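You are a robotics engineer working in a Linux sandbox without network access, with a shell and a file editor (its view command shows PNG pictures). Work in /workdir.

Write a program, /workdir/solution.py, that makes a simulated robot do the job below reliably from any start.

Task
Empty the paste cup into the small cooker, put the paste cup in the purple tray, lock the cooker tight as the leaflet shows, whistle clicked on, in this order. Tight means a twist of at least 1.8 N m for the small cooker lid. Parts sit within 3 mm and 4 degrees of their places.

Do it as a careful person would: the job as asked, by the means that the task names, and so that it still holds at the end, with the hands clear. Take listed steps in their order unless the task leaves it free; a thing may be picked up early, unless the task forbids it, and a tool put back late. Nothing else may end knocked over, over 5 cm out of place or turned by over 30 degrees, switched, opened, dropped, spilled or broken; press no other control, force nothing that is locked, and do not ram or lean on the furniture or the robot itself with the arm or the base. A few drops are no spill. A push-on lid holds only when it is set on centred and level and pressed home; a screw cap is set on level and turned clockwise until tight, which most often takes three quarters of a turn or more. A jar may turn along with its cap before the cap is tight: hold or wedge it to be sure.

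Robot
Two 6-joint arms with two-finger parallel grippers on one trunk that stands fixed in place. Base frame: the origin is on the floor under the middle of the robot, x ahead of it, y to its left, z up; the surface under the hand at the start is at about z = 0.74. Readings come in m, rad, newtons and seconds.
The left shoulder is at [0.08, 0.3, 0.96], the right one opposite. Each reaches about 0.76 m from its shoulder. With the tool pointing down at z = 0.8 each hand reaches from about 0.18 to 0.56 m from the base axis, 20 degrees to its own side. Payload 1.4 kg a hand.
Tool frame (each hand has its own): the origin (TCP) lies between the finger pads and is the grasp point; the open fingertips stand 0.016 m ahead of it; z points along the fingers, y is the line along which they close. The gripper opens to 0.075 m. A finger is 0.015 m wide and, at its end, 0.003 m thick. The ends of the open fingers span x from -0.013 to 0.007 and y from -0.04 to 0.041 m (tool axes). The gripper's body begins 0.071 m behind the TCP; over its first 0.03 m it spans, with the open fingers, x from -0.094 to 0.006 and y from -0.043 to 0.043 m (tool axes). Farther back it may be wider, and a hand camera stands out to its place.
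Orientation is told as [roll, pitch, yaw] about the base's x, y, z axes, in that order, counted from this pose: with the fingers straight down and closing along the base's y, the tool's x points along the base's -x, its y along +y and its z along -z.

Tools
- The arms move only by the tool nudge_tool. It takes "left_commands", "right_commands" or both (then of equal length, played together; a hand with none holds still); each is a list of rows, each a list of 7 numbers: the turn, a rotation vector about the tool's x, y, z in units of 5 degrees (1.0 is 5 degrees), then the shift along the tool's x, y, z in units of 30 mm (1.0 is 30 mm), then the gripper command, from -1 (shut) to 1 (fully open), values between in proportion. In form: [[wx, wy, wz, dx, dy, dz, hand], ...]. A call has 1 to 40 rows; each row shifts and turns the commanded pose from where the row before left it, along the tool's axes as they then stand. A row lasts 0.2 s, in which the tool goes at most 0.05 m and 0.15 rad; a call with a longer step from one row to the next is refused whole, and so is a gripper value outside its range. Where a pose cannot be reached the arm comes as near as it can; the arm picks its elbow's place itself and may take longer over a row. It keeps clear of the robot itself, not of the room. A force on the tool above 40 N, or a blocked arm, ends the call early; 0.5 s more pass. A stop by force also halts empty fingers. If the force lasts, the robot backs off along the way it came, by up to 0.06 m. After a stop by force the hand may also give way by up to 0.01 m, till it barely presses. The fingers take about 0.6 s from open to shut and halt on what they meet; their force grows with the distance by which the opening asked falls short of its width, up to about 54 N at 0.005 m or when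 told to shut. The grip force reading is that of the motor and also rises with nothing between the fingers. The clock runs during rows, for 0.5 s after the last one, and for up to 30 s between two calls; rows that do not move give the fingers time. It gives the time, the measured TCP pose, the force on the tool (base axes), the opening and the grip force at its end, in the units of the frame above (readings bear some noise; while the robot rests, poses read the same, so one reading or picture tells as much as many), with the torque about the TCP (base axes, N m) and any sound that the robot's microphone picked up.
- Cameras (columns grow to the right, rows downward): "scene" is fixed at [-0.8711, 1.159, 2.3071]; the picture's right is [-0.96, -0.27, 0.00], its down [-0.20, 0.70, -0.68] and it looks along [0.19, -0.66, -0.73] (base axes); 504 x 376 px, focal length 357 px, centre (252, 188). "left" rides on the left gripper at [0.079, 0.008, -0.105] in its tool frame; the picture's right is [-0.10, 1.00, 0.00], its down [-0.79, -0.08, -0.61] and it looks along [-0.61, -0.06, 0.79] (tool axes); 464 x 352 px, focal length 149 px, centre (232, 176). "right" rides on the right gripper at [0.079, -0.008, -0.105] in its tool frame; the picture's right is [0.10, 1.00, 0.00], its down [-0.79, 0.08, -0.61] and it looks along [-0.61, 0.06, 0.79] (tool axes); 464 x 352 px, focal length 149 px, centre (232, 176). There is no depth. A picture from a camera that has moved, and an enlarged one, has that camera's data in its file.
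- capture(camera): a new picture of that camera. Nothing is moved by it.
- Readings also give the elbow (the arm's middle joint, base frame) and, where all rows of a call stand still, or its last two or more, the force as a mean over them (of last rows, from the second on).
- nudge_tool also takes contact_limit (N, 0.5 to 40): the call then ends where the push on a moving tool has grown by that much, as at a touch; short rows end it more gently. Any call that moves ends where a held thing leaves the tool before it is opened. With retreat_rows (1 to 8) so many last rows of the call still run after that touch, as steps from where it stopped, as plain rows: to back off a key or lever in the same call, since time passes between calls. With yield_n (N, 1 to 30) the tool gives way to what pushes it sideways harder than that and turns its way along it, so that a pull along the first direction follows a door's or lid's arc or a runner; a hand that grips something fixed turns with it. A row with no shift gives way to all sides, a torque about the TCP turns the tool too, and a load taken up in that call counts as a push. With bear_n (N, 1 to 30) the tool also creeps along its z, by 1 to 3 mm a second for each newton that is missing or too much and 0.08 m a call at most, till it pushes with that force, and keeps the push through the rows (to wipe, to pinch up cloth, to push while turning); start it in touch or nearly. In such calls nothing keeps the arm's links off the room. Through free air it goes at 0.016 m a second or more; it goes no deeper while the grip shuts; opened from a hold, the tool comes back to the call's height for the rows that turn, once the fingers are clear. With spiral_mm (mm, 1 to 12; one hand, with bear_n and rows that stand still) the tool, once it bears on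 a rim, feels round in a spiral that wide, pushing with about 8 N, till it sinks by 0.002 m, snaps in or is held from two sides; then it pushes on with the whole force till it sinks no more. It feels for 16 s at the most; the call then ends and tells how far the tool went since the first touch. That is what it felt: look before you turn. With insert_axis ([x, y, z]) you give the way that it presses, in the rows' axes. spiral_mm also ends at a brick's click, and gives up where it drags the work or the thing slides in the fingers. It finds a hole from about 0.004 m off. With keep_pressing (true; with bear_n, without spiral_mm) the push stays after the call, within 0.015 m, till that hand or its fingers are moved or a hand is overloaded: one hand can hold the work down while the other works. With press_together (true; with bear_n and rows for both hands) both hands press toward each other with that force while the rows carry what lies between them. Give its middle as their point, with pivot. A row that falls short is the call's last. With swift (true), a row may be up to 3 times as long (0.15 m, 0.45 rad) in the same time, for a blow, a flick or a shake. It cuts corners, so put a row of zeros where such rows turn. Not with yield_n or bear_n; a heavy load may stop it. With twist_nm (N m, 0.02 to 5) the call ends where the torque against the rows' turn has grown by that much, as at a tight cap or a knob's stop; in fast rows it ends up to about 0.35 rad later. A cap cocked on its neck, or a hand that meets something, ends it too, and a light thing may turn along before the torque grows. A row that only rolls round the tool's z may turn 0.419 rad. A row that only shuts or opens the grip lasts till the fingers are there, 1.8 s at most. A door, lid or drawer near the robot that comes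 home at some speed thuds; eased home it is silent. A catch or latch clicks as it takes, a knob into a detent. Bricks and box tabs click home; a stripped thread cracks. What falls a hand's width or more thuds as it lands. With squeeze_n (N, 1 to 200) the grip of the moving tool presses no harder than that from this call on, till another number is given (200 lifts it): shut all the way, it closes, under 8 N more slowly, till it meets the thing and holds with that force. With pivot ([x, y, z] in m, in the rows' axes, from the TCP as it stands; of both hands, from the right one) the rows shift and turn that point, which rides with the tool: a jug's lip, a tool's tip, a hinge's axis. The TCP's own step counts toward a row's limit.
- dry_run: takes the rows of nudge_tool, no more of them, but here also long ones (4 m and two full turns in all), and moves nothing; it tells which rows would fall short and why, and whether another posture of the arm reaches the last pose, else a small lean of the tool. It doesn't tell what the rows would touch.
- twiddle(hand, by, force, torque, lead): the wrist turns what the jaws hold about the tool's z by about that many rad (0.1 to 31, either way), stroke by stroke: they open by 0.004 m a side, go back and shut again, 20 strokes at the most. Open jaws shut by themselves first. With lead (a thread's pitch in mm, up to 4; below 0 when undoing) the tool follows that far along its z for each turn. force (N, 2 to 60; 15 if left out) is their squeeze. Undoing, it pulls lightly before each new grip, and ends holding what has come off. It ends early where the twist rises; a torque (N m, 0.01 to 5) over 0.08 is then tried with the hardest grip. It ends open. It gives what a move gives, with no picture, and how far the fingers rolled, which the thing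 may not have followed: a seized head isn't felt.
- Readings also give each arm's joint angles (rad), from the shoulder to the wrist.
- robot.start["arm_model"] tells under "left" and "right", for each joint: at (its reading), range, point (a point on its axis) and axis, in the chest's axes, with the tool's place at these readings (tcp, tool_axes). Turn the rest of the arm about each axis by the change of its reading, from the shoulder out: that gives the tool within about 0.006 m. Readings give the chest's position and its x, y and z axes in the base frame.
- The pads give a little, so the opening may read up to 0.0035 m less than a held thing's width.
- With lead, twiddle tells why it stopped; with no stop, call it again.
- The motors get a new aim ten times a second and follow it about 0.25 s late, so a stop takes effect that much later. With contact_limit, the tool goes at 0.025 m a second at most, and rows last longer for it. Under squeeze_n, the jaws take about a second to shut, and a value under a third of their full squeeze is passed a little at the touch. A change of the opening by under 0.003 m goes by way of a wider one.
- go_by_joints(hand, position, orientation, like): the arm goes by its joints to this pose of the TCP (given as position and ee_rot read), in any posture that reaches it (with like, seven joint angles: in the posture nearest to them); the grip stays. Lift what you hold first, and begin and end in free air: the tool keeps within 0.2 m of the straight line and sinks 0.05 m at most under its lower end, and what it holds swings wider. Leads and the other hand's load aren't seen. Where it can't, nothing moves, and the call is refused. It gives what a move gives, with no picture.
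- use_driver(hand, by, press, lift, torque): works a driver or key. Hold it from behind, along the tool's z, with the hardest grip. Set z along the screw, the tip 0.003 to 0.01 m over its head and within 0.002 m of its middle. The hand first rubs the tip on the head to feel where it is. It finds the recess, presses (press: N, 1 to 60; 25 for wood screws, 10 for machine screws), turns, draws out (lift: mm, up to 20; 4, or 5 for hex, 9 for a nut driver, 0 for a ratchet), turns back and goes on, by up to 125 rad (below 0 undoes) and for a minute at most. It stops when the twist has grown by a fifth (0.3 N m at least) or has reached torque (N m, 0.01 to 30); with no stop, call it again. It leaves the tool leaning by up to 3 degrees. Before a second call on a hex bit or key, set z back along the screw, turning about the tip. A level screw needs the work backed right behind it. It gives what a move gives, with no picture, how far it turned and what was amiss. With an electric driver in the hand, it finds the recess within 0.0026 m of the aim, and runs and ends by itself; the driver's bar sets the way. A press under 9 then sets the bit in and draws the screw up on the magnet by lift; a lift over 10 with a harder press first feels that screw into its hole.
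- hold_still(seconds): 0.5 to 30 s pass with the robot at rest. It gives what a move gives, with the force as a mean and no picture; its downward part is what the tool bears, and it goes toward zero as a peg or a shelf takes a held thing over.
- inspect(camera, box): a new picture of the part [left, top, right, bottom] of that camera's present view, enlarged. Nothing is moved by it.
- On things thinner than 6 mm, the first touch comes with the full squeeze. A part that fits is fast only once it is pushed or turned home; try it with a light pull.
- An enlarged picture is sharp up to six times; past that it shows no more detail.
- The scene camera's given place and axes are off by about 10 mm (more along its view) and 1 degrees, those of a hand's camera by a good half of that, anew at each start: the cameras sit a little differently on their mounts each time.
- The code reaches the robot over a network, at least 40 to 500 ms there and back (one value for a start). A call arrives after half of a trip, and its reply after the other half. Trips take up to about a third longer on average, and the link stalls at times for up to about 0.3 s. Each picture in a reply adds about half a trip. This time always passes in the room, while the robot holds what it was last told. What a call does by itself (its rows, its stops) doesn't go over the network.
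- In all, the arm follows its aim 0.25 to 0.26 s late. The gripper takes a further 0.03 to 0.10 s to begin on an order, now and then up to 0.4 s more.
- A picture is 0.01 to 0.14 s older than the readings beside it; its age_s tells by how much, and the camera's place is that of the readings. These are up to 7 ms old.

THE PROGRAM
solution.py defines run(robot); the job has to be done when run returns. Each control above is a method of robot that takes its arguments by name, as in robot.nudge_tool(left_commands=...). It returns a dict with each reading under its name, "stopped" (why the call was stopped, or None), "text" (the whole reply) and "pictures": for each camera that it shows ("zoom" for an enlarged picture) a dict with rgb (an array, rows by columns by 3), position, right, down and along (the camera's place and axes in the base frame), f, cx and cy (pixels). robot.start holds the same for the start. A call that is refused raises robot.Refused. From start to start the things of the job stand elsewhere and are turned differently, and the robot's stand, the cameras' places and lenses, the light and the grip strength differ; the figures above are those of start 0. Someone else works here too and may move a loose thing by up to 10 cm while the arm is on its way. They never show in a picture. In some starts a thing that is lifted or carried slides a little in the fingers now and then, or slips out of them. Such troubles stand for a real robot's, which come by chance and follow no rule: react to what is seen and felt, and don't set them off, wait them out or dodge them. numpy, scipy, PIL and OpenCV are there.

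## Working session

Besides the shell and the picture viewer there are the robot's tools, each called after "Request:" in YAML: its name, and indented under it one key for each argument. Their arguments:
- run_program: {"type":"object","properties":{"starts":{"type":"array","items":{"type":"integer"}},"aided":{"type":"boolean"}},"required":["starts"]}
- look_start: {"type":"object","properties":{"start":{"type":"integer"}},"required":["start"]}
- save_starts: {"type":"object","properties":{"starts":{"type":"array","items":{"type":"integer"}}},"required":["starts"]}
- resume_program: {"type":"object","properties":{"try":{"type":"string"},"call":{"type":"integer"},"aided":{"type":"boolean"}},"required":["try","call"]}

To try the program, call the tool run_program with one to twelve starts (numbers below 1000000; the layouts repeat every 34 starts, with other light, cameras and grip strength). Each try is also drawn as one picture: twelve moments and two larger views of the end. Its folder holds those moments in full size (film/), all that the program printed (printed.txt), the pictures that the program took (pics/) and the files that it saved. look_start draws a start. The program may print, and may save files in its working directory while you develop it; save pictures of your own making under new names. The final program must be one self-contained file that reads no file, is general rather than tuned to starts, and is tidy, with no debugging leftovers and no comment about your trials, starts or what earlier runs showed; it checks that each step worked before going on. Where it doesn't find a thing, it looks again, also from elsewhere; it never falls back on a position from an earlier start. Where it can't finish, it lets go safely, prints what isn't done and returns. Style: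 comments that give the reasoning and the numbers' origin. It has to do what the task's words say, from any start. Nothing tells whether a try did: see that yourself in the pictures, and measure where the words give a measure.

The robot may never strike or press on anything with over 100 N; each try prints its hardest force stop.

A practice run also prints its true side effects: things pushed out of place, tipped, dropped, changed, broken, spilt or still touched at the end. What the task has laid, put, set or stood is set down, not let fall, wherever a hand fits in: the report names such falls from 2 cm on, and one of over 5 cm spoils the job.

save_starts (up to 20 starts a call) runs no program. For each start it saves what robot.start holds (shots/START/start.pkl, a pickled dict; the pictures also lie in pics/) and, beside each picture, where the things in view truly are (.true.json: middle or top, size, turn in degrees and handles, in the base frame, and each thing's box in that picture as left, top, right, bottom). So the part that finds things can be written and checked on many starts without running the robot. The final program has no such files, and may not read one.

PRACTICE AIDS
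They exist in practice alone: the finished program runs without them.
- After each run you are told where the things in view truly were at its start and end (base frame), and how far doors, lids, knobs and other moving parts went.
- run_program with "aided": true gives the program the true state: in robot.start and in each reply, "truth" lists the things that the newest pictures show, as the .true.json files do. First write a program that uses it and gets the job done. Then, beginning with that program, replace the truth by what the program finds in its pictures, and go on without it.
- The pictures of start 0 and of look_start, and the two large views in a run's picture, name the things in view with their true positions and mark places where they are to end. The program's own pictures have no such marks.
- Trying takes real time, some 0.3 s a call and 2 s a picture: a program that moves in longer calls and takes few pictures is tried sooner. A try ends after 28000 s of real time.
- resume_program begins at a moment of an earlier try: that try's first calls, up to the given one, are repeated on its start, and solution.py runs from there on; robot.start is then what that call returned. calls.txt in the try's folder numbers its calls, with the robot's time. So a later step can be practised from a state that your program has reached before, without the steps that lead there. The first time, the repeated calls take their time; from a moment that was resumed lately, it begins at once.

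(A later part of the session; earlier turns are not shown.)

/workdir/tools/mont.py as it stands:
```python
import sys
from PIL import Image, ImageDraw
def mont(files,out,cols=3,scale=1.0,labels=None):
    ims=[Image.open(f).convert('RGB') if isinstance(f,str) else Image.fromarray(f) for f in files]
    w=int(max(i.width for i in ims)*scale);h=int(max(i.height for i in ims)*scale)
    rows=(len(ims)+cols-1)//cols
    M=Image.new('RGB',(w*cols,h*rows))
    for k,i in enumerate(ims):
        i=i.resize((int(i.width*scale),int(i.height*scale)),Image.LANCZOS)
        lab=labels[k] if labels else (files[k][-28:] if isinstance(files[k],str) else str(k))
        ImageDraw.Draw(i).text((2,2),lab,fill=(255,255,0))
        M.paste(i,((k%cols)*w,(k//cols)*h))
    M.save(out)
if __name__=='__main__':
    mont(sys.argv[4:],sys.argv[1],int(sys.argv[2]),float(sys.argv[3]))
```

```bash
cd /workdir; cat tools/log.sh; grep -n "TROUBLE\|^ *[0-9]* *[0-9.]* [a-z_]*$" runs/029_start22/say.txt | cut -c1-110 | head -40; tools/log.sh 029_start22 10 30 2>/dev/null | cut -c1-150
```

```text
#!/bin/bash
# log.sh DIR [from [to]]: the trace without routine sightings of other things
d=$(ls -d /workdir/runs/*_start$1 | tail -1); [ -d "/workdir/runs/$1" ] && d=/workdir/runs/$1
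awk -v a=${2:-0} -v b=${3:-9999} '{n=$1+0; if ($1 ~ /^[0-9]+$/) cur=n} cur>=a && cur<=b' $d/say.txt | grep -v -E "travel . \(0.(29|30).,-?0.4[78].,1.0|\+ . tray|search $" | sed -E 's/ +/ /g' | cut -c1-170
1:  0   0.0 survey
16:  5   3.1 empty_cup
24:  9  17.6   TROUBLE the cup is not where it was
37: 14  28.7 empty_cup
45: 18  38.5   TROUBLE the cup is not where it was
58: 22  47.3 empty_cup
76: 41 112.0 stow_cup
103: 56 148.7 seat_gasket
178: 97 267.4  TROUBLE the gasket has strayed on the way down
190:102 280.8 seat_gasket
219:118 303.1 set_lid
280:158 392.7 tighten
302:175 424.9  TROUBLE the lid is not tight
312:179 436.3 tighten
314:179 436.3  TROUBLE the lid is not in its seat
325:182 442.0 set_lid
344:193 463.3   TROUBLE the pot is not where it was
385:210 500.5    TROUBLE no free way was found
386:210 500.5   TROUBLE not found: pot
427:227 533.0    TROUBLE no free way was found
428:227 533.0   TROUBLE not found: pot
468:242 560.9    TROUBLE no free way was found
469:242 560.9   TROUBLE not found: pot
510:259 593.3    TROUBLE no free way was found
511:259 593.3   TROUBLE not found: pot
551:274 621.5    TROUBLE no free way was found
552:274 621.5   TROUBLE not found: pot
563:280 640.4     TROUBLE the arm was stopped: stopped in row 10 (right hand): the force on the tool passed it
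577:287 667.9     TROUBLE the arm was stopped: stopped in row 19 (right hand): the arm was blocked; the comman
588:294 694.6     TROUBLE the arm fell short
591:296 705.2    TROUBLE the arm fell short
598:298 709.2   TROUBLE the lid cannot be brought to its place as it is held
604:299 712.9    TROUBLE the arm was stopped: stopped in row 6 (right hand): the arm was blocked; the commande
 10 20.8 straight r to(0.443,-0.323,0.901) miss(-0.9,-0.1,-1.2) rot(-0.0,-0.3,-0.2)
 13 28.7 travel r (0.330,-0.299,1.085) t20 miss(0.2,0.3,-1.4,1.0,-0.2,0.3)
 14 28.7 + r pot s0.9 at(0.5581,-0.1848,0.7399)y150.2 l0.1 err(2.4,-0.8,-0.1)y0.2 0.92/0.65 1.00/1.01 !4
 14 28.7 + r lid s0.9 at(0.4382,-0.5024,0.7399)y-4.2 l0.2 err(1.6,1.2,-0.1)y-0.2 0.84/0.84 0.86/0.86 !1
 14 28.7 + r cup s0.9 at(0.4453,-0.3231,0.7401) l0.1 err(1.3,0.9,0.1) 0.97/0.68 !0
 14 28.7 + r gasket s1.0 at(0.4771,0.2674,0.7528) l0.2 err(2.1,0.4,-1.2) 0.91/0.69 !2
 14 28.7 + r whistle s0.9 at(0.4047,0.1330,0.7441) l0.1 err(1.7,0.0,0.1) 0.95/0.82 !9
 14 28.7 empty_cup
 14 28.7 pick right cup 
 15 35.0 travel r (0.442,-0.324,0.891) t54 miss(-0.3,0.5,0.5,-0.0,0.4,-0.5)
 16 35.0 + r pot s0.7 at(0.5575,-0.1841,0.7401)y150.1 l0.2 err(1.8,-0.1,0.1)y0.1 0.97/0.27 0.88/0.77 !1
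 16 35.0 + r lid s0.5 at(0.4376,-0.5019,0.7398)y-4.5 l0.2 err(1.0,1.8,-0.2)y-0.5 0.88/0.94 0.90/0.69 !2
 16 35.0 + r cup s0.9 at(0.4451,-0.3230,0.7402) l0.1 err(1.1,1.0,0.2) 0.93/0.66 !0
 17 38.5 straight r to(0.445,-0.323,0.842) miss(-3.7,-0.3,-1.8) rot(0.0,0.2,0.1)
 18 38.5 MISS r cup s0.9 at(0.4451,-0.3230,0.7402) l0.1 err(1.1,1.0,0.2) 0.33/0.38 !23
 18 38.5 TROUBLE the cup is not where it was
 18 38.5 recover 
 19 41.7 straight r to(0.441,-0.323,0.900) miss(-0.2,0.1,-0.4) rot(-0.0,-0.4,-0.1)
 21 47.3 travel r (0.329,-0.301,1.082) t19 miss(-0.2,-0.0,-0.5,0.6,0.2,-0.3)
 22 47.3 + r pot s0.9 at(0.5574,-0.1848,0.7401)y149.9 l0.2 err(1.6,-0.8,0.1)y-0.1 0.91/0.66 1.00/1.02 !1
 22 47.3 + r lid s0.9 at(0.4373,-0.5024,0.7398)y-4.4 l0.2 err(0.7,1.3,-0.2)y-0.4 0.85/0.84 0.88/0.83 !1
 22 47.3 + r cup s0.9 at(0.4449,-0.3231,0.7402) l0.1 err(0.9,0.9,0.2) 0.97/0.69 !0
 22 47.3 + r gasket s1.0 at(0.4773,0.2673,0.7536) l0.2 err(2.3,0.3,-0.4) 0.93/0.70 !0
 22 47.3 + r whistle s0.9 at(0.4051,0.1328,0.7441) l0.1 err(2.1,-0.2,0.1) 0.91/0.81 !1
 22 47.3 empty_cup
 22 47.3 pick right cup 
 23 53.8 travel r (0.445,-0.324,0.897) t54 miss(-0.1,-0.1,-0.3,0.6,0.1,0.2)
 24 53.8 + r pot s0.6 at(0.5573,-0.1844,0.7401)y150.0 l0.2 err(1.5,-0.4,0.1)y-0.0 0.93/0.29 0.73/0.80 !1
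 24 53.8 + r lid s0.5 at(0.4372,-0.5018,0.7398)y-4.5 l0.2 err(0.6,1.8,-0.2)y-0.5 0.94/0.95 0.90/0.73 !3
 24 53.8 + r cup s0.9 at(0.4447,-0.3231,0.7402) l0.1 err(0.7,0.9,0.2) 0.96/0.71 !0
 25 57.3 straight r to(0.445,-0.323,0.842) miss(-0.3,0.4,-0.6) rot(0.1,0.0,0.1)
 26 57.3 + r cup s0.9 at(0.4459,-0.3232,0.7402) l0.1 err(1.9,0.8,0.2) 0.37/0.39 !14
 27 60.2 straight r to(0.446,-0.323,0.787) miss(-0.9,0.4,-1.1) rot(-0.1,0.2,-0.0)
 27 60.2 settled (-0.4,0.1,-0.3)
 28 61.5 jaws r 0 -> 52.8
 29 64.3 straight r to(0.446,-0.323,0.847) miss(2.4,0.1,1.7) rot(-0.0,-0.1,0.0)
 30 64.3 + r cup s0.4 at(0.4442,-0.3208,0.7996) l5.0 err(-1.8,3.2,-0.4) 0.74/0.36 !2
```

```bash
cd /workdir && tools/log.sh 029_start22 140 193 2>/dev/null | grep -v "+ . \(cup\|whistle\)" | cut -c1-165
```

```text
140 352.6 + r lid s0.6 at(0.4343,-0.5122,0.7398)y74.6 l0.3 err(-3.5,1.2,-0.2)y-0.4 0.88/0.62 0.48/1.15 !1
141 355.0 straight r to(0.462,-0.411,0.771) miss(-0.4,-0.3,0.3) rot(0.1,0.0,0.2)
141 355.0 settled (0.1,-0.1,0.1)
142 356.4 jaws r 0 -> 38.9
143 359.0 straight r to(0.462,-0.411,0.831) miss(-1.0,0.2,-0.5) rot(0.7,-0.0,-0.2)
143 359.0 carry lid 
145 371.3 travel r (0.455,-0.192,0.921) t20 miss(0.1,0.0,-0.2,-0.8,0.1,0.4)
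146 376.4 travel l (0.440,-0.040,0.999) t44 miss(-0.1,0.3,-0.1,0.2,-0.2,0.7)
147 376.4 + l pot s0.5 at(0.5543,-0.1827,0.7399)y149.9 l0.3 err(-1.5,1.3,-0.1)y-0.1 0.81/0.47 0.98/1.04 !5
147 376.4 + l gasket s0.5 at(0.5543,-0.1837,0.8455) l0.3 err(-2.7,2.3,0.5) 0.93/0.80 !6
147 376.4 SEATED True gasket (0.0,1.0) up 0.6 tilt 0.5 yaw 160.0
147 376.4 lower lid goal:pot left
148 376.4 + l lid s0.8 at(0.5599,-0.1833,0.8905)y-174.1 l0.9 err(0.7,1.2,3.5)y-0.1 0.39/0.43 0.64/0.57 !2
149 379.8 straight r to(0.452,-0.194,0.887) miss(4.1,0.9,3.2) rot(-0.2,-0.6,-0.2)
150 380.7 adjust(0.00,0.00,0.00,0.88,-0.00,0.00) lid rel(2.8,1.0,118.1) l0.9 y36.6
150 380.7 settled (-0.2,0.3,0.0)
151 380.7 + l pot s0.4 at(0.5545,-0.1830,0.7399)y149.9 l0.3 err(-1.3,1.0,-0.1)y-0.1 0.68/0.30 1.00/1.05 !2
151 380.7 + l lid s0.8 at(0.5566,-0.1828,0.8574)y-173.4 l0.9 err(0.6,0.6,3.4)y-0.4 0.85/0.51 0.98/0.76 !1
152 383.9 sink 23.6 lid rel(0.3,-0.7,96.3) l1.1 y36.5 F(-3.0,-2.0,-3.3) lead(0.0,1.6,-0.0,0.8,0.0,-0.2) 
153 385.4 lean -1.0 lid rel(-0.3,-0.8,95.4) l1.2 y36.5 F(-0.8,-0.1,0.7) 
154 385.4 + l lid s0.8 at(0.5552,-0.1838,0.8370)y-173.6 l0.3 err(-0.9,0.6,-1.0)y-0.6 0.92/0.53 0.93/0.87 !3
154 385.4 + l pot s0.3 at(0.5544,-0.1830,0.7399)y149.7 l0.3 err(-1.4,1.0,-0.1)y-0.3 0.50/0.36 1.00/1.05 !3
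154 385.4 SEATED True lid (-1.0,0.5) up -0.3 tilt 0.1 yaw 36.7
155 388.9 release lid pot
156 390.3 jaws r 70 -> 69.8 lid rel(-0.7,-4.4,96.7) l0.6 y26.7
157 392.7 straight r to(0.449,-0.181,0.949) miss(-0.8,-0.7,2.1) rot(-0.0,-0.2,-0.1)
158 392.7 + l lid s0.9 at(0.5545,-0.1860,0.8374)y176.8 l0.3 err(-0.9,0.3,-0.6)y-0.2 0.91/0.62 0.98/0.88 !0
158 392.7 MISS l pot s0.4 at(0.5543,-0.1829,0.7399)y149.7 l0.3 err(-0.4,3.7,-0.1)y1.7 0.37/0.57 0.68/1.04 !13
158 392.7 tighten
158 392.7 SEATED True lid (-1.3,2.7) up -0.5 tilt 0.1 yaw 27.1
159 396.3 travel l (0.413,-0.034,0.871) t57 miss(0.1,-0.1,0.1,0.2,0.1,0.7)
160 399.7 travel r (0.351,-0.226,0.914) t57 miss(0.3,-0.9,0.4,0.4,-0.6,0.5)
162 403.3 adjust(0.00,0.00,0.00,0.97,0.92,0.00)
162 403.3 settled (-0.4,0.1,0.0)
163 404.3 adjust(0.00,0.00,0.00,-1.97,0.72,0.00)
163 404.3 settled (0.5,-0.2,-0.3)
165 407.7 push l tip(195,-19,75) tw-0.44 F(2,1,-0) r tip(167,105,122) tw-0.17 F(-1,1,-0)
166 409.0 push l tip(195,-18,75) tw-0.67 F(1,3,0) r tip(168,105,123) tw-0.03 F(-2,-0,0)
167 410.4 push l tip(195,-16,76) tw-0.76 F(1,4,-0) r tip(169,104,123) tw0.11 F(-2,-1,-0)
168 411.8 push l tip(195,-13,76) tw-0.71 F(1,4,-1) r tip(169,104,124) tw0.41 F(-1,-2,-1)
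169 413.2 push l tip(196,-9,77) tw-0.81 F(1,4,-1) r tip(172,100,125) tw0.66 F(-1,-3,-1)
170 414.6 push l tip(196,-6,79) tw-0.98 F(2,5,-1) r tip(177,86,132) tw0.84 F(-2,-4,1)
172 419.2 straight l to(0.415,-0.036,0.891) miss(0.3,1.8,-7.8) rot(0.5,0.2,-0.6)
173 421.6 straight r to(0.361,-0.128,0.942) miss(-0.8,-0.1,2.3) rot(0.3,-0.6,-0.6)
173 421.6 look_at lid
174 424.9 travel r (0.450,-0.176,1.076) t24 miss(-0.4,0.7,-0.4,-0.1,0.3,-0.5)
175 424.9 + r lid s0.9 at(0.5413,-0.1999,0.8378)y148.6 l0.5 err(-1.7,2.2,-0.2)y0.6 0.97/0.82 0.73/0.74 !15
175 424.9 TROUBLE the lid is not tight
175 424.9 recover 
178 436.3 travel r (0.331,-0.302,1.080) t20 miss(-0.5,0.0,-0.1,-0.1,0.2,-0.4)
179 436.3 + r lid s0.9 at(0.5404,-0.2001,0.8369)y148.3 l0.4 err(-2.6,2.1,-1.1)y0.3 0.84/0.62 0.84/0.86 !1
179 436.3 tighten
179 436.3 SEATED False lid (2.7,15.8) up -0.9 tilt 0.4 yaw -0.9
179 436.3 TROUBLE the lid is not in its seat
179 436.3 recover 
181 442.0 travel r (0.327,-0.297,1.079) t19 miss(0.1,-0.1,0.1,0.6,0.8,-0.0)
182 442.0 + r pot s0.1 at(0.5430,-0.1950,0.7397)y138.8 l0.3 err(0.4,5.8,-0.3)y4.8 0.87/0.21 !38
182 442.0 + r lid s0.8 at(0.5409,-0.2008,0.8364)y148.4 l0.5 err(-2.1,1.3,-1.6)y0.4 0.87/0.65 0.84/0.86 !1
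182 442.0 set_lid
182 442.0 pick right lid 
183 445.7 travel r (0.451,-0.144,0.977) t20 miss(0.3,-0.2,0.3,-0.2,0.1,0.0)
184 445.7 + r lid s0.7 at(0.5410,-0.2009,0.8363)y148.3 l0.2 err(-2.0,1.2,-1.7)y0.3 0.83/0.62 0.72/0.67 !4
185 449.1 straight r to(0.452,-0.145,0.916) miss(-1.8,-1.0,-0.7) rot(0.2,0.2,0.3)
186 449.1 + r lid s0.6 at(0.5389,-0.2008,0.8362)y149.1 l0.4 err(-4.1,1.3,-1.8)y1.1 0.79/0.55 0.72/0.58 !1
187 451.6 straight r to(0.449,-0.147,0.868) miss(-0.8,-1.1,0.6) rot(0.1,-0.1,0.0)
187 451.6 settled (-0.0,-0.7,0.3)
188 453.0 jaws r 0 -> 38.6
189 455.6 straight r to(0.449,-0.147,0.928) miss(-10.2,-2.7,-30.4) rot(2.2,3.6,-0.9)
189 455.6 carry lid 
190 458.1 travel r (0.428,-0.197,0.909) t16 miss(-0.5,1.8,-0.5,2.9,-1.6,0.7)
191 463.3 travel l (0.470,-0.026,1.006) t45 miss(-0.5,-0.7,0.1,-0.2,0.4,-0.7)
192 463.3 MISS l pot s0.5 at(0.5404,-0.1961,0.7397)y138.6 l0.3 err(25.3,18.2,16.7)y-19.4 0.49/0.39 0.12/0.07 !17
192 463.3 MISS l gasket s0.4 at(0.5401,-0.1967,0.8452) l0.3 err(12.1,17.3,15.2) 0.37/0.15 !3
193 463.3 MISS r pot s0.4 at(0.5403,-0.1962,0.7397)y138.6 l0.3 err(25.2,18.1,16.7)y-19.4 
193 463.3 TROUBLE the pot is not where it was
193 463.3 recover 
```

```bash
cd /workdir && python3 tools/mont.py tmp/m.png 3 0.55 runs/029_start22/v018.jpg runs/029_start22/v026.jpg runs/029_start22/v030.jpg runs/029_start22/v175.jpg runs/029_start22/v179.jpg runs/029_start22/v182.jpg; ls runs/029_start22/v1[5-9]*
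```

```text
runs/029_start22/v151.jpg
runs/029_start22/v154.jpg
runs/029_start22/v158.jpg
runs/029_start22/v175.jpg
runs/029_start22/v179.jpg
runs/029_start22/v182.jpg
runs/029_start22/v184.jpg
runs/029_start22/v186.jpg
runs/029_start22/v192.jpg
runs/029_start22/v193.jpg
runs/029_start22/v198.jpg
```

View /workdir/tmp/m.png

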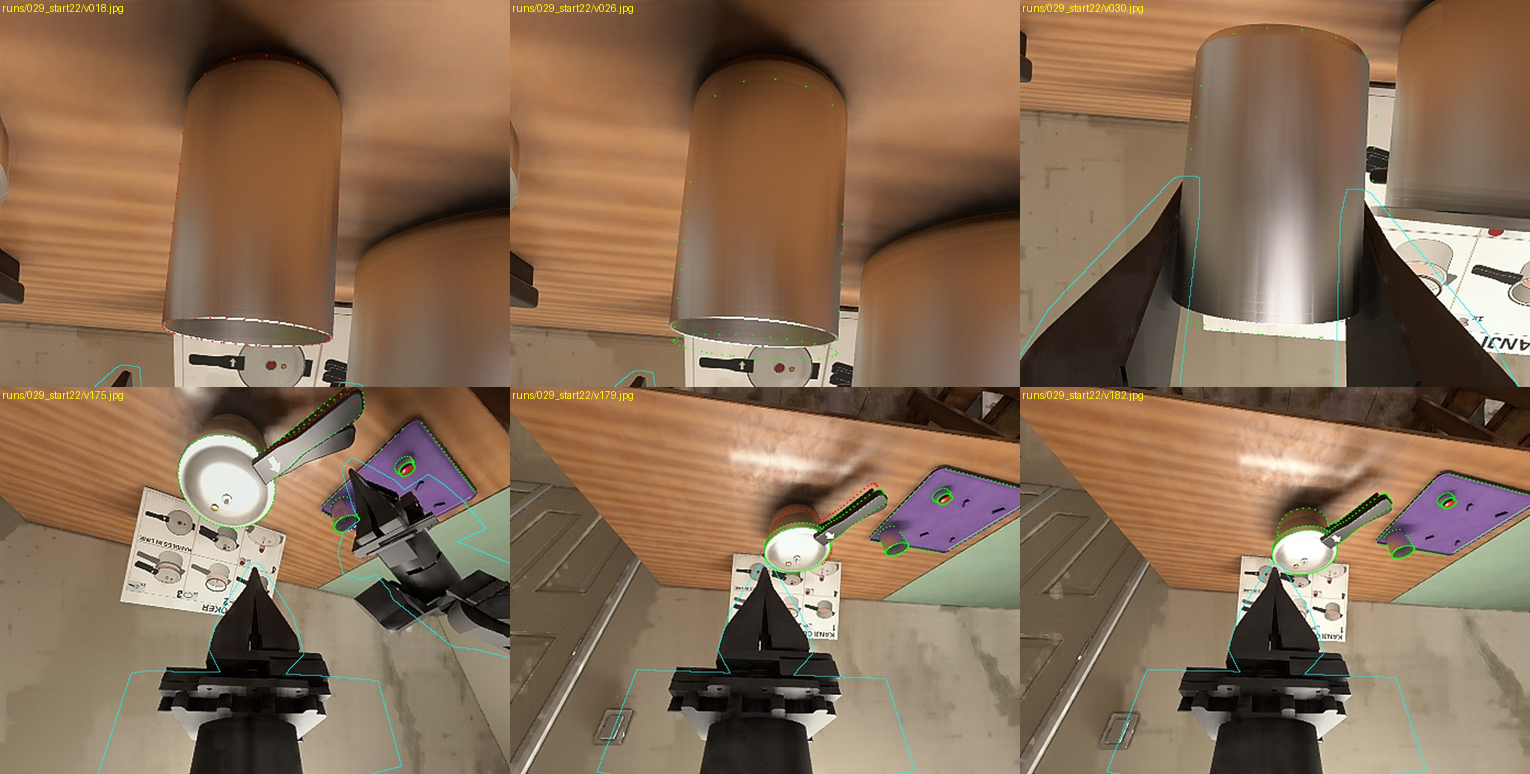

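```bash
cd /workdir && wc -l src/*.py && cat src/00_head.py src/10_geometry.py src/20_arm.py
```

```text
    19 src/00_head.py
    83 src/10_geometry.py
   246 src/20_arm.py
   278 src/30_things.py
   373 src/40_vision.py
   327 src/50_plan.py
   297 src/60_hands.py
   232 src/70_job.py
  1855 total
"""Load and lock a small pressure cooker with two arms and their hand cameras."""
import itertools

import cv2
import numpy as np
from scipy.linalg import null_space
from scipy.spatial.distance import cdist
from scipy.spatial.transform import Rotation

TABLE = 0.74  # height of the table top, from the robot's description
DEG = np.pi / 180


class Trouble(Exception):
    """A step did not go as planned. The work goes on with a fresh look, from the step `redo` if one is named."""

    def __init__(self, what, redo=None):
        super().__init__(what)
        self.redo = redo
# ------------------------------------------------------------------ geometry
# Poses are 4 x 4 matrices; all helpers also take stacks of them.

def turn(axis, angle):
    """A rotation about the x (0), y (1) or z (2) axis."""
    angle = np.asarray(angle, float)
    pose = np.tile(np.eye(4), angle.shape + (1, 1))
    i, j = (axis + 1) % 3, (axis + 2) % 3
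    pose[..., i, i] = pose[..., j, j] = np.cos(angle)
    pose[..., j, i] = np.sin(angle)
    pose[..., i, j] = -np.sin(angle)
    return pose


def vectors(*parts):
    return np.stack(np.broadcast_arrays(*parts), -1).astype(float)


def shift(x=0.0, y=0.0, z=0.0):
    offset = vectors(x, y, z)
    pose = np.tile(np.eye(4), offset.shape[:-1] + (1, 1))
    pose[..., :3, 3] = offset
    return pose


def upright(x, y, z, yaw=0.0):
    return shift(x, y, z) @ turn(2, yaw)


def small_move(step):
    """The pose for a rotation vector and a shift, given as six numbers."""
    step = np.asarray(step, float)
    pose = shift(*np.moveaxis(step[..., 3:], -1, 0))
    pose[..., :3, :3] = Rotation.from_rotvec(step[..., :3]).as_matrix()
    return pose


def invert(pose):
    return np.linalg.inv(pose)


def difference(a, b):
    """Rotation vector and shift that lead from a to b, in a's axes."""
    step = invert(a) @ b
    return np.concatenate([Rotation.from_matrix(step[..., :3, :3]).as_rotvec(), step[..., :3, 3]], -1)


def place(pose, points):
    """Points given in the pose's frame, in its parent's frame."""
    return points @ np.swapaxes(pose[..., :3, :3], -1, -2) + pose[..., None, :3, 3]


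def origin(pose):
    return pose[..., :3, 3]


def heading(pose):
    return np.arctan2(pose[..., 1, 0], pose[..., 0, 0])


def lean(pose):
    return np.arccos(np.clip(pose[..., 2, 2], -1, 1))


def length(vector):
    return np.linalg.norm(vector, axis=-1)


def unit(vector):
    return vector / (length(vector)[..., None] + 1e-12)


def screws(axes, points):
    """Columns (spin, velocity at the base origin) for unit turns about lines."""
    return np.hstack([axes, np.cross(points, axes)]).T


DOWN = turn(1, np.pi)  # the tool's axes with the fingers straight down


def hand(x, y, z, yaw, tilt):
    """A tool pose whose fingers point `tilt` off straight down, toward `yaw`."""
    return upright(x, y, z, yaw) @ turn(1, -np.asarray(tilt)) @ DOWN
# ---------------------------------------------------------------------- arms

JOINTS = [0, 1, 3, 4, 5, 6]  # of the seven reported joints, the third is fixed
OPEN = 0.075
# How far a joint rests behind its command after a move (friction over stiffness, and play), and its stiffness
# in N m per rad. Both come from the joints' step responses; the lag is refined while the arm works.
LAG = np.array([0.6, 1.15, 0.9, 0.9, 0.75, 0.6]) * DEG
STIFFNESS = np.array([80.0, 80.0, 80.0, 10.0, 10.0, 10.0])
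PLAY = np.array([0.19, 0.07, 0.04, 0.04, 0.15, 0.0]) * DEG  # by this a link trails its motor, as the cameras measure
SCATTER = 0.7 * DEG  # sticking and slipping never changes the lag by more than this
SHOULDER = np.eye(6)[1]  # a positive turn of it lowers the hand


class Arm:
    """Kinematics and command state of one arm.

    Joint angles are base, shoulder, elbow, wrist pitch, wrist yaw and roll. They are always the true
    ones: the motors' readings less their play, plus `offset`. The cameras calibrate that offset, the pose
    of the arm's `foot`, and the `mount` of its camera.
    """

    def __init__(self, start, name):
        self.name = name
        self.side = 1 if name == "left" else -1
        model, chest = start["arm_model"][name], np.array(start["chest position"])
        point, axis = np.array(model["point"])[JOINTS] + chest, np.array(model["axis"])[JOINTS]
        tool = shift(*(chest + model["tcp"]))
        tool[:3, :3] = Rotation.from_matrix(np.transpose(model["tool_axes"])).as_matrix()
        wrist = point[5] + axis[5] * ((point[4] - point[5]) @ axis[5])  # where the last two axes cross
        self.base = np.r_[point[0, :2], point[1, 2]]
        self.foot = shift(*self.base)
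        self.links = length(np.diff([self.base, *point[1:4], wrist], axis=0))
        self.wrist_to_tool = (origin(tool) - wrist) @ tool[:3, :3]
        self.offset, self.play = np.zeros(6), np.zeros(6)
        # The model's readings and ranges, carried over to the angles used here.
        self.q = self.solve(tool)
        self.sign = np.sign((self.screws()[:3].T * axis).sum(1))
        self.zero = self.q - self.sign * np.array(model["at"])[JOINTS]
        self.limits = np.sort(self.zero + self.sign * np.array(model["range"])[JOINTS].T, axis=0)
        self.limits[0, 2] = 15 * DEG  # a straighter elbow has no reach left to correct with
        self.reading = self.sensed(start)
        self.read(start)
        self.command = self.q.copy()
        self.opening = OPEN
        self.lag, self.bias = LAG.copy(), np.zeros(6)  # the bias is the lead that the arm's own weight takes
        self.load = np.zeros(4)  # weight in N and its centre in tool axes
        self.travel = np.zeros(6)  # of each joint, since the last picture
        # The camera's nominal mount, from the robot's description.
        along = np.array([-0.610, -0.060 * self.side, 0.790])
        right = np.array([-0.060 * self.side, 0.610, 0.0])
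        self.mount = shift(0.0792, 0.0079 * self.side, -0.1048)
        self.mount[:3, :3] = np.transpose([v / length(v) for v in (right, np.cross(along, right), along)])

    def sensed(self, reply):
        """The motors' angles, from the reported tool pose, which has finer digits than the joint readings."""
        pose = shift(*reply[self.name + "_position"] - self.base)
        pose[:3, :3] = Rotation.from_euler("xyz", reply[self.name + "_ee_rot"]).as_matrix()
        return self.solve(self.foot @ pose @ DOWN)

    def read(self, reply):
        before, self.reading = self.reading, self.sensed(reply)
        self.play = np.clip(self.play + self.reading - before, -PLAY, PLAY)
        self.q = self.reading - self.play + self.offset
        self.width = reply[self.name + "_width"]
        self.wrench = np.r_[reply[self.name + "_wrist_torque"],
                            reply.get(self.name + "_mean force", reply[self.name + "_contact_force"])]

    def chain(self, q):
        """The tool pose, and the places of base, shoulder, elbow, wrist pitch joint and wrist centre."""
        base, shoulder, elbow, pitch, yaw, roll = np.moveaxis(q, -1, 0)
        slope = vectors(0, shoulder, shoulder + elbow, shoulder + elbow + pitch + np.pi / 2)
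        out, drop = (np.cumsum(np.insert(self.links * f(slope), 0, 0, axis=-1), -1) for f in (np.cos, np.sin))
        points = vectors(out * np.cos(base)[..., None], out * np.sin(base)[..., None], -drop)
        tool = turn(2, base) @ turn(1, shoulder + elbow + pitch) @ turn(0, yaw) @ DOWN @ turn(2, roll)
        tool[..., :3, 3] = points[..., 4, :] + tool[..., :3, :3] @ self.wrist_to_tool
        return self.foot @ tool, place(self.foot, points)

    def tool(self, q=None):
        return self.chain(self.q if q is None else q)[0]

    def camera(self):
        return self.tool() @ self.mount

    def solve(self, tool):
        """Joint angles for tool poses, elbow up. A pose out of reach gives a straight elbow."""
        tool = invert(self.foot) @ tool
        x, y, z = np.moveaxis(origin(tool) - tool[..., :3, :3] @ self.wrist_to_tool, -1, 0)
        base = np.arctan2(y, x)
        seen = turn(2, -base) @ tool
        slope, yaw = np.arctan2(-seen[..., 0, 2], -seen[..., 2, 2]), np.arcsin(np.clip(seen[..., 1, 2], -1, 1))
        roll = heading(DOWN @ turn(0, -yaw) @ turn(1, -slope) @ seen)
        first, upper, fore, last = self.links
        out, drop = np.hypot(x, y) - first + last * np.sin(slope), -z - last * np.cos(slope)
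        elbow = np.arccos(np.clip((out**2 + drop**2 - upper**2 - fore**2) / (2 * upper * fore), -1, 1))
        shoulder = np.arctan2(drop, out) - np.arctan2(fore * np.sin(elbow), upper + fore * np.cos(elbow))
        return vectors(base, shoulder, elbow, slope - shoulder - elbow, yaw, roll)

    def slack(self, q):
        """The angle by which a posture stays inside the joint ranges; negative if it does not."""
        q = q - self.offset
        return np.minimum(q - self.limits[0], self.limits[1] - q).min(-1)

    def screws(self, q=None):
        q = self.q if q is None else q
        tool, points = self.chain(q)
        link = self.foot @ turn(2, q[0]) @ turn(1, q[1:4].sum())
        axes = np.array([self.foot[:3, 2], link[:3, 1], link[:3, 1], link[:3, 1], link[:3, 0], tool[:3, 2]])
        return screws(axes, points[[0, 1, 2, 3, 4, 4]])

    def jacobian(self, q, point):
        """The velocity of a point on the tool (tool axes) for each joint."""
        twist, at = self.screws(q), place(self.tool(q), np.array([point]))[0]
        return twist[3:] + np.cross(twist[:3].T, at).T

    def deflection(self, q, force, point):
        """How far the command must lead the joints for a point on the tool to exert a force."""
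        return force @ self.jacobian(q, point) / STIFFNESS

    def sag(self, q):
        return self.deflection(q, np.array([0, 0, self.load[0]]), self.load[1:])

    def lead(self):
        """How far the command leads each joint, beyond what the weights take."""
        return self.command - (self.q - self.offset) - self.sag(self.q) - self.bias

    def aim(self, q, lead=0.0):
        """The command for a posture. With no lead, friction holds the joints equally well both ways."""
        return np.clip(q - self.offset + self.sag(q) + self.bias + lead, *self.limits)

    def commands(self, path):
        """Commands that make the soft, sticky joints follow a path, and how each joint is driven at its end.

        A joint only moves once its command leads it by the friction lag, so the lead swings over to that
        lag as soon as the path asks for about 0.15 degrees in a new direction.
        """
        last, lead, commands, driven = self.q, self.lead(), [], np.zeros(6)
        for q in path:
            change, last = q - last, q
            lead = lead + 14 * change
            driven = np.where(abs(change) < 1e-9, driven, np.sign(lead) * (abs(lead) >= self.lag))
            lead = np.clip(lead, -self.lag, self.lag)
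            commands.append(self.aim(q, lead))
        return np.array(commands), driven

    def learn(self, driven):
        """After a move through free air, each driven joint shows its lag. What is no mere scatter counts in full."""
        surprise = (self.lead() - driven * self.lag) * abs(driven)
        scatter = np.clip(surprise, -SCATTER, SCATTER)
        self.bias = self.bias + surprise - 0.7 * scatter
        self.lag = np.clip(self.lag + 0.1 * scatter * driven, 0.6 * LAG, 1.6 * LAG)


def paced(arm, path, pace):
    """Resample a joint path into rows that start and end gently; pace 1 is about 0.2 m a second."""
    tools = arm.tool(path)
    steps = difference(tools[:-1], tools[1:])
    cost = np.max([length(steps[:, :3]) / 0.13, length(steps[:, 3:]) / 0.04,
                   abs(np.diff(path, axis=0)).max(1) / 0.16], axis=0) + 1e-9
    way = np.r_[0, np.cumsum(cost)]
    count = int(way[-1] / pace) + 3
    speed = np.minimum(np.minimum(np.arange(count) + 1, count - np.arange(count)), 3)
    marks = np.cumsum(speed) / speed.sum() * way[-1]
    return np.transpose([np.interp(marks, way, joint) for joint in path.T])


class Motors:
    """Sends joint commands to the robot as rows and keeps the arms' readings up to date."""

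    def __init__(self, robot):
        self.robot = robot
        self.arms = [Arm(robot.start, name) for name in ("left", "right")]
        self.heard = ""

    def take(self, reply):
        for arm in self.arms:
            before = arm.q
            arm.read(reply)
            arm.travel += abs(arm.q - before)
        self.heard += " ".join(line for line in reply["text"].splitlines() if "heard" in line)

    def send(self, commands, rest=1, stray=12 * DEG):
        """Play {arm: joint commands} together, then rest for some rows."""
        count = max(map(len, commands.values())) + rest
        poses = {}
        for arm, goals in commands.items():
            goals = np.vstack([arm.command, *goals])
            poses[arm] = arm.tool(goals[np.minimum(np.arange(count + 1), len(goals) - 1)])
            arm.command = goals[-1]
        steps = {arm: difference(pose[:-1], pose[1:]) for arm, pose in poses.items()}
        # A row may turn 0.15 rad and go 0.05 m; longer ones are cut into equal parts.
        parts = np.max([np.maximum(length(s[:, :3]) / 0.145, length(s[:, 3:]) / 0.048) for s in steps.values()], 0)
        rows = {arm: [] for arm in steps}
        for arm, (index, n) in itertools.product(steps, enumerate(parts.astype(int) + 1)):
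            spin, way = steps[arm][index, :3] / n, steps[arm][index, 3:] / n
            for part in range(n):
                along = Rotation.from_rotvec(-spin * part).apply(way)
                rows[arm].append(np.r_[spin / (5 * DEG), along / 0.03, 2 * arm.opening / OPEN - 1].tolist())
        for first in range(0, len(rows[arm]), 40):
            reply = self.robot.nudge_tool(**{a.name + "_commands": r[first:first + 40] for a, r in rows.items()})
            self.take(reply)
            if reply["stopped"]:
                self.give_up(commands, "the arm was stopped: " + reply["stopped"])
        # An arm that keeps clear of the robot falls short without a stop.
        if any(abs(arm.command - arm.q + arm.offset).max() > stray for arm in commands):
            self.give_up(commands, "the arm fell short")

    def give_up(self, arms, why):
        """After a stop the robot takes its command back to about where the arm stands."""
        for arm in arms:
            arm.command = arm.aim(arm.q)
        raise Trouble(why)

    def follow(self, paths, pace=1.0, touch=False):
        """Move along {arm: joint path}. With `touch` the arm may end in contact, which teaches nothing."""
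        plans = {arm: arm.commands(paced(arm, np.vstack([arm.q, path]), pace)) for arm, path in paths.items()}
        self.send({arm: plan[0] for arm, plan in plans.items()})
        if not touch:
            for arm, (_, driven) in plans.items():
                arm.learn(driven)

    def adjust(self, arm, change):
        """Move joints by tiny angles: each must first take up its friction lag in that direction."""
        way, lead = np.sign(change), arm.lead()
        lead = np.where(way == 0, lead, way * np.maximum(0.9 * arm.lag, way * lead))
        self.send({arm: [arm.aim(arm.q + change, lead)]})
        arm.learn(way)

    def sink(self, arm, point, depth):
        """Lower a point of the tool at 2 cm a second with the shoulder alone.

        Whatever friction does, the point then stays on one known arc. Each millimetre that it is
        stopped short presses with about 0.4 N.
        """
        angles = np.linspace(0, -depth / arm.jacobian(arm.q, point)[2, 1], int(abs(depth) / 0.004) + 2)
        self.send({arm: [arm.aim(arm.q + angle * SHOULDER, arm.lag * SHOULDER) for angle in angles]})

    def lean(self, arm, load):
        """Change the upward force that the arm exerts (N, and its point in tool axes), in a few even steps."""
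        before, arm.load = arm.sag(arm.q), load
        goal = np.clip(arm.command + arm.sag(arm.q) - before, *arm.limits)
        self.send({arm: np.linspace(arm.command, goal, 5)[1:]})

    def jaws(self, arm, opening):
        """Set the opening while the arm rests without pushing."""
        arm.opening = opening
        self.send({arm: [arm.aim(arm.q)]}, rest=3)
```

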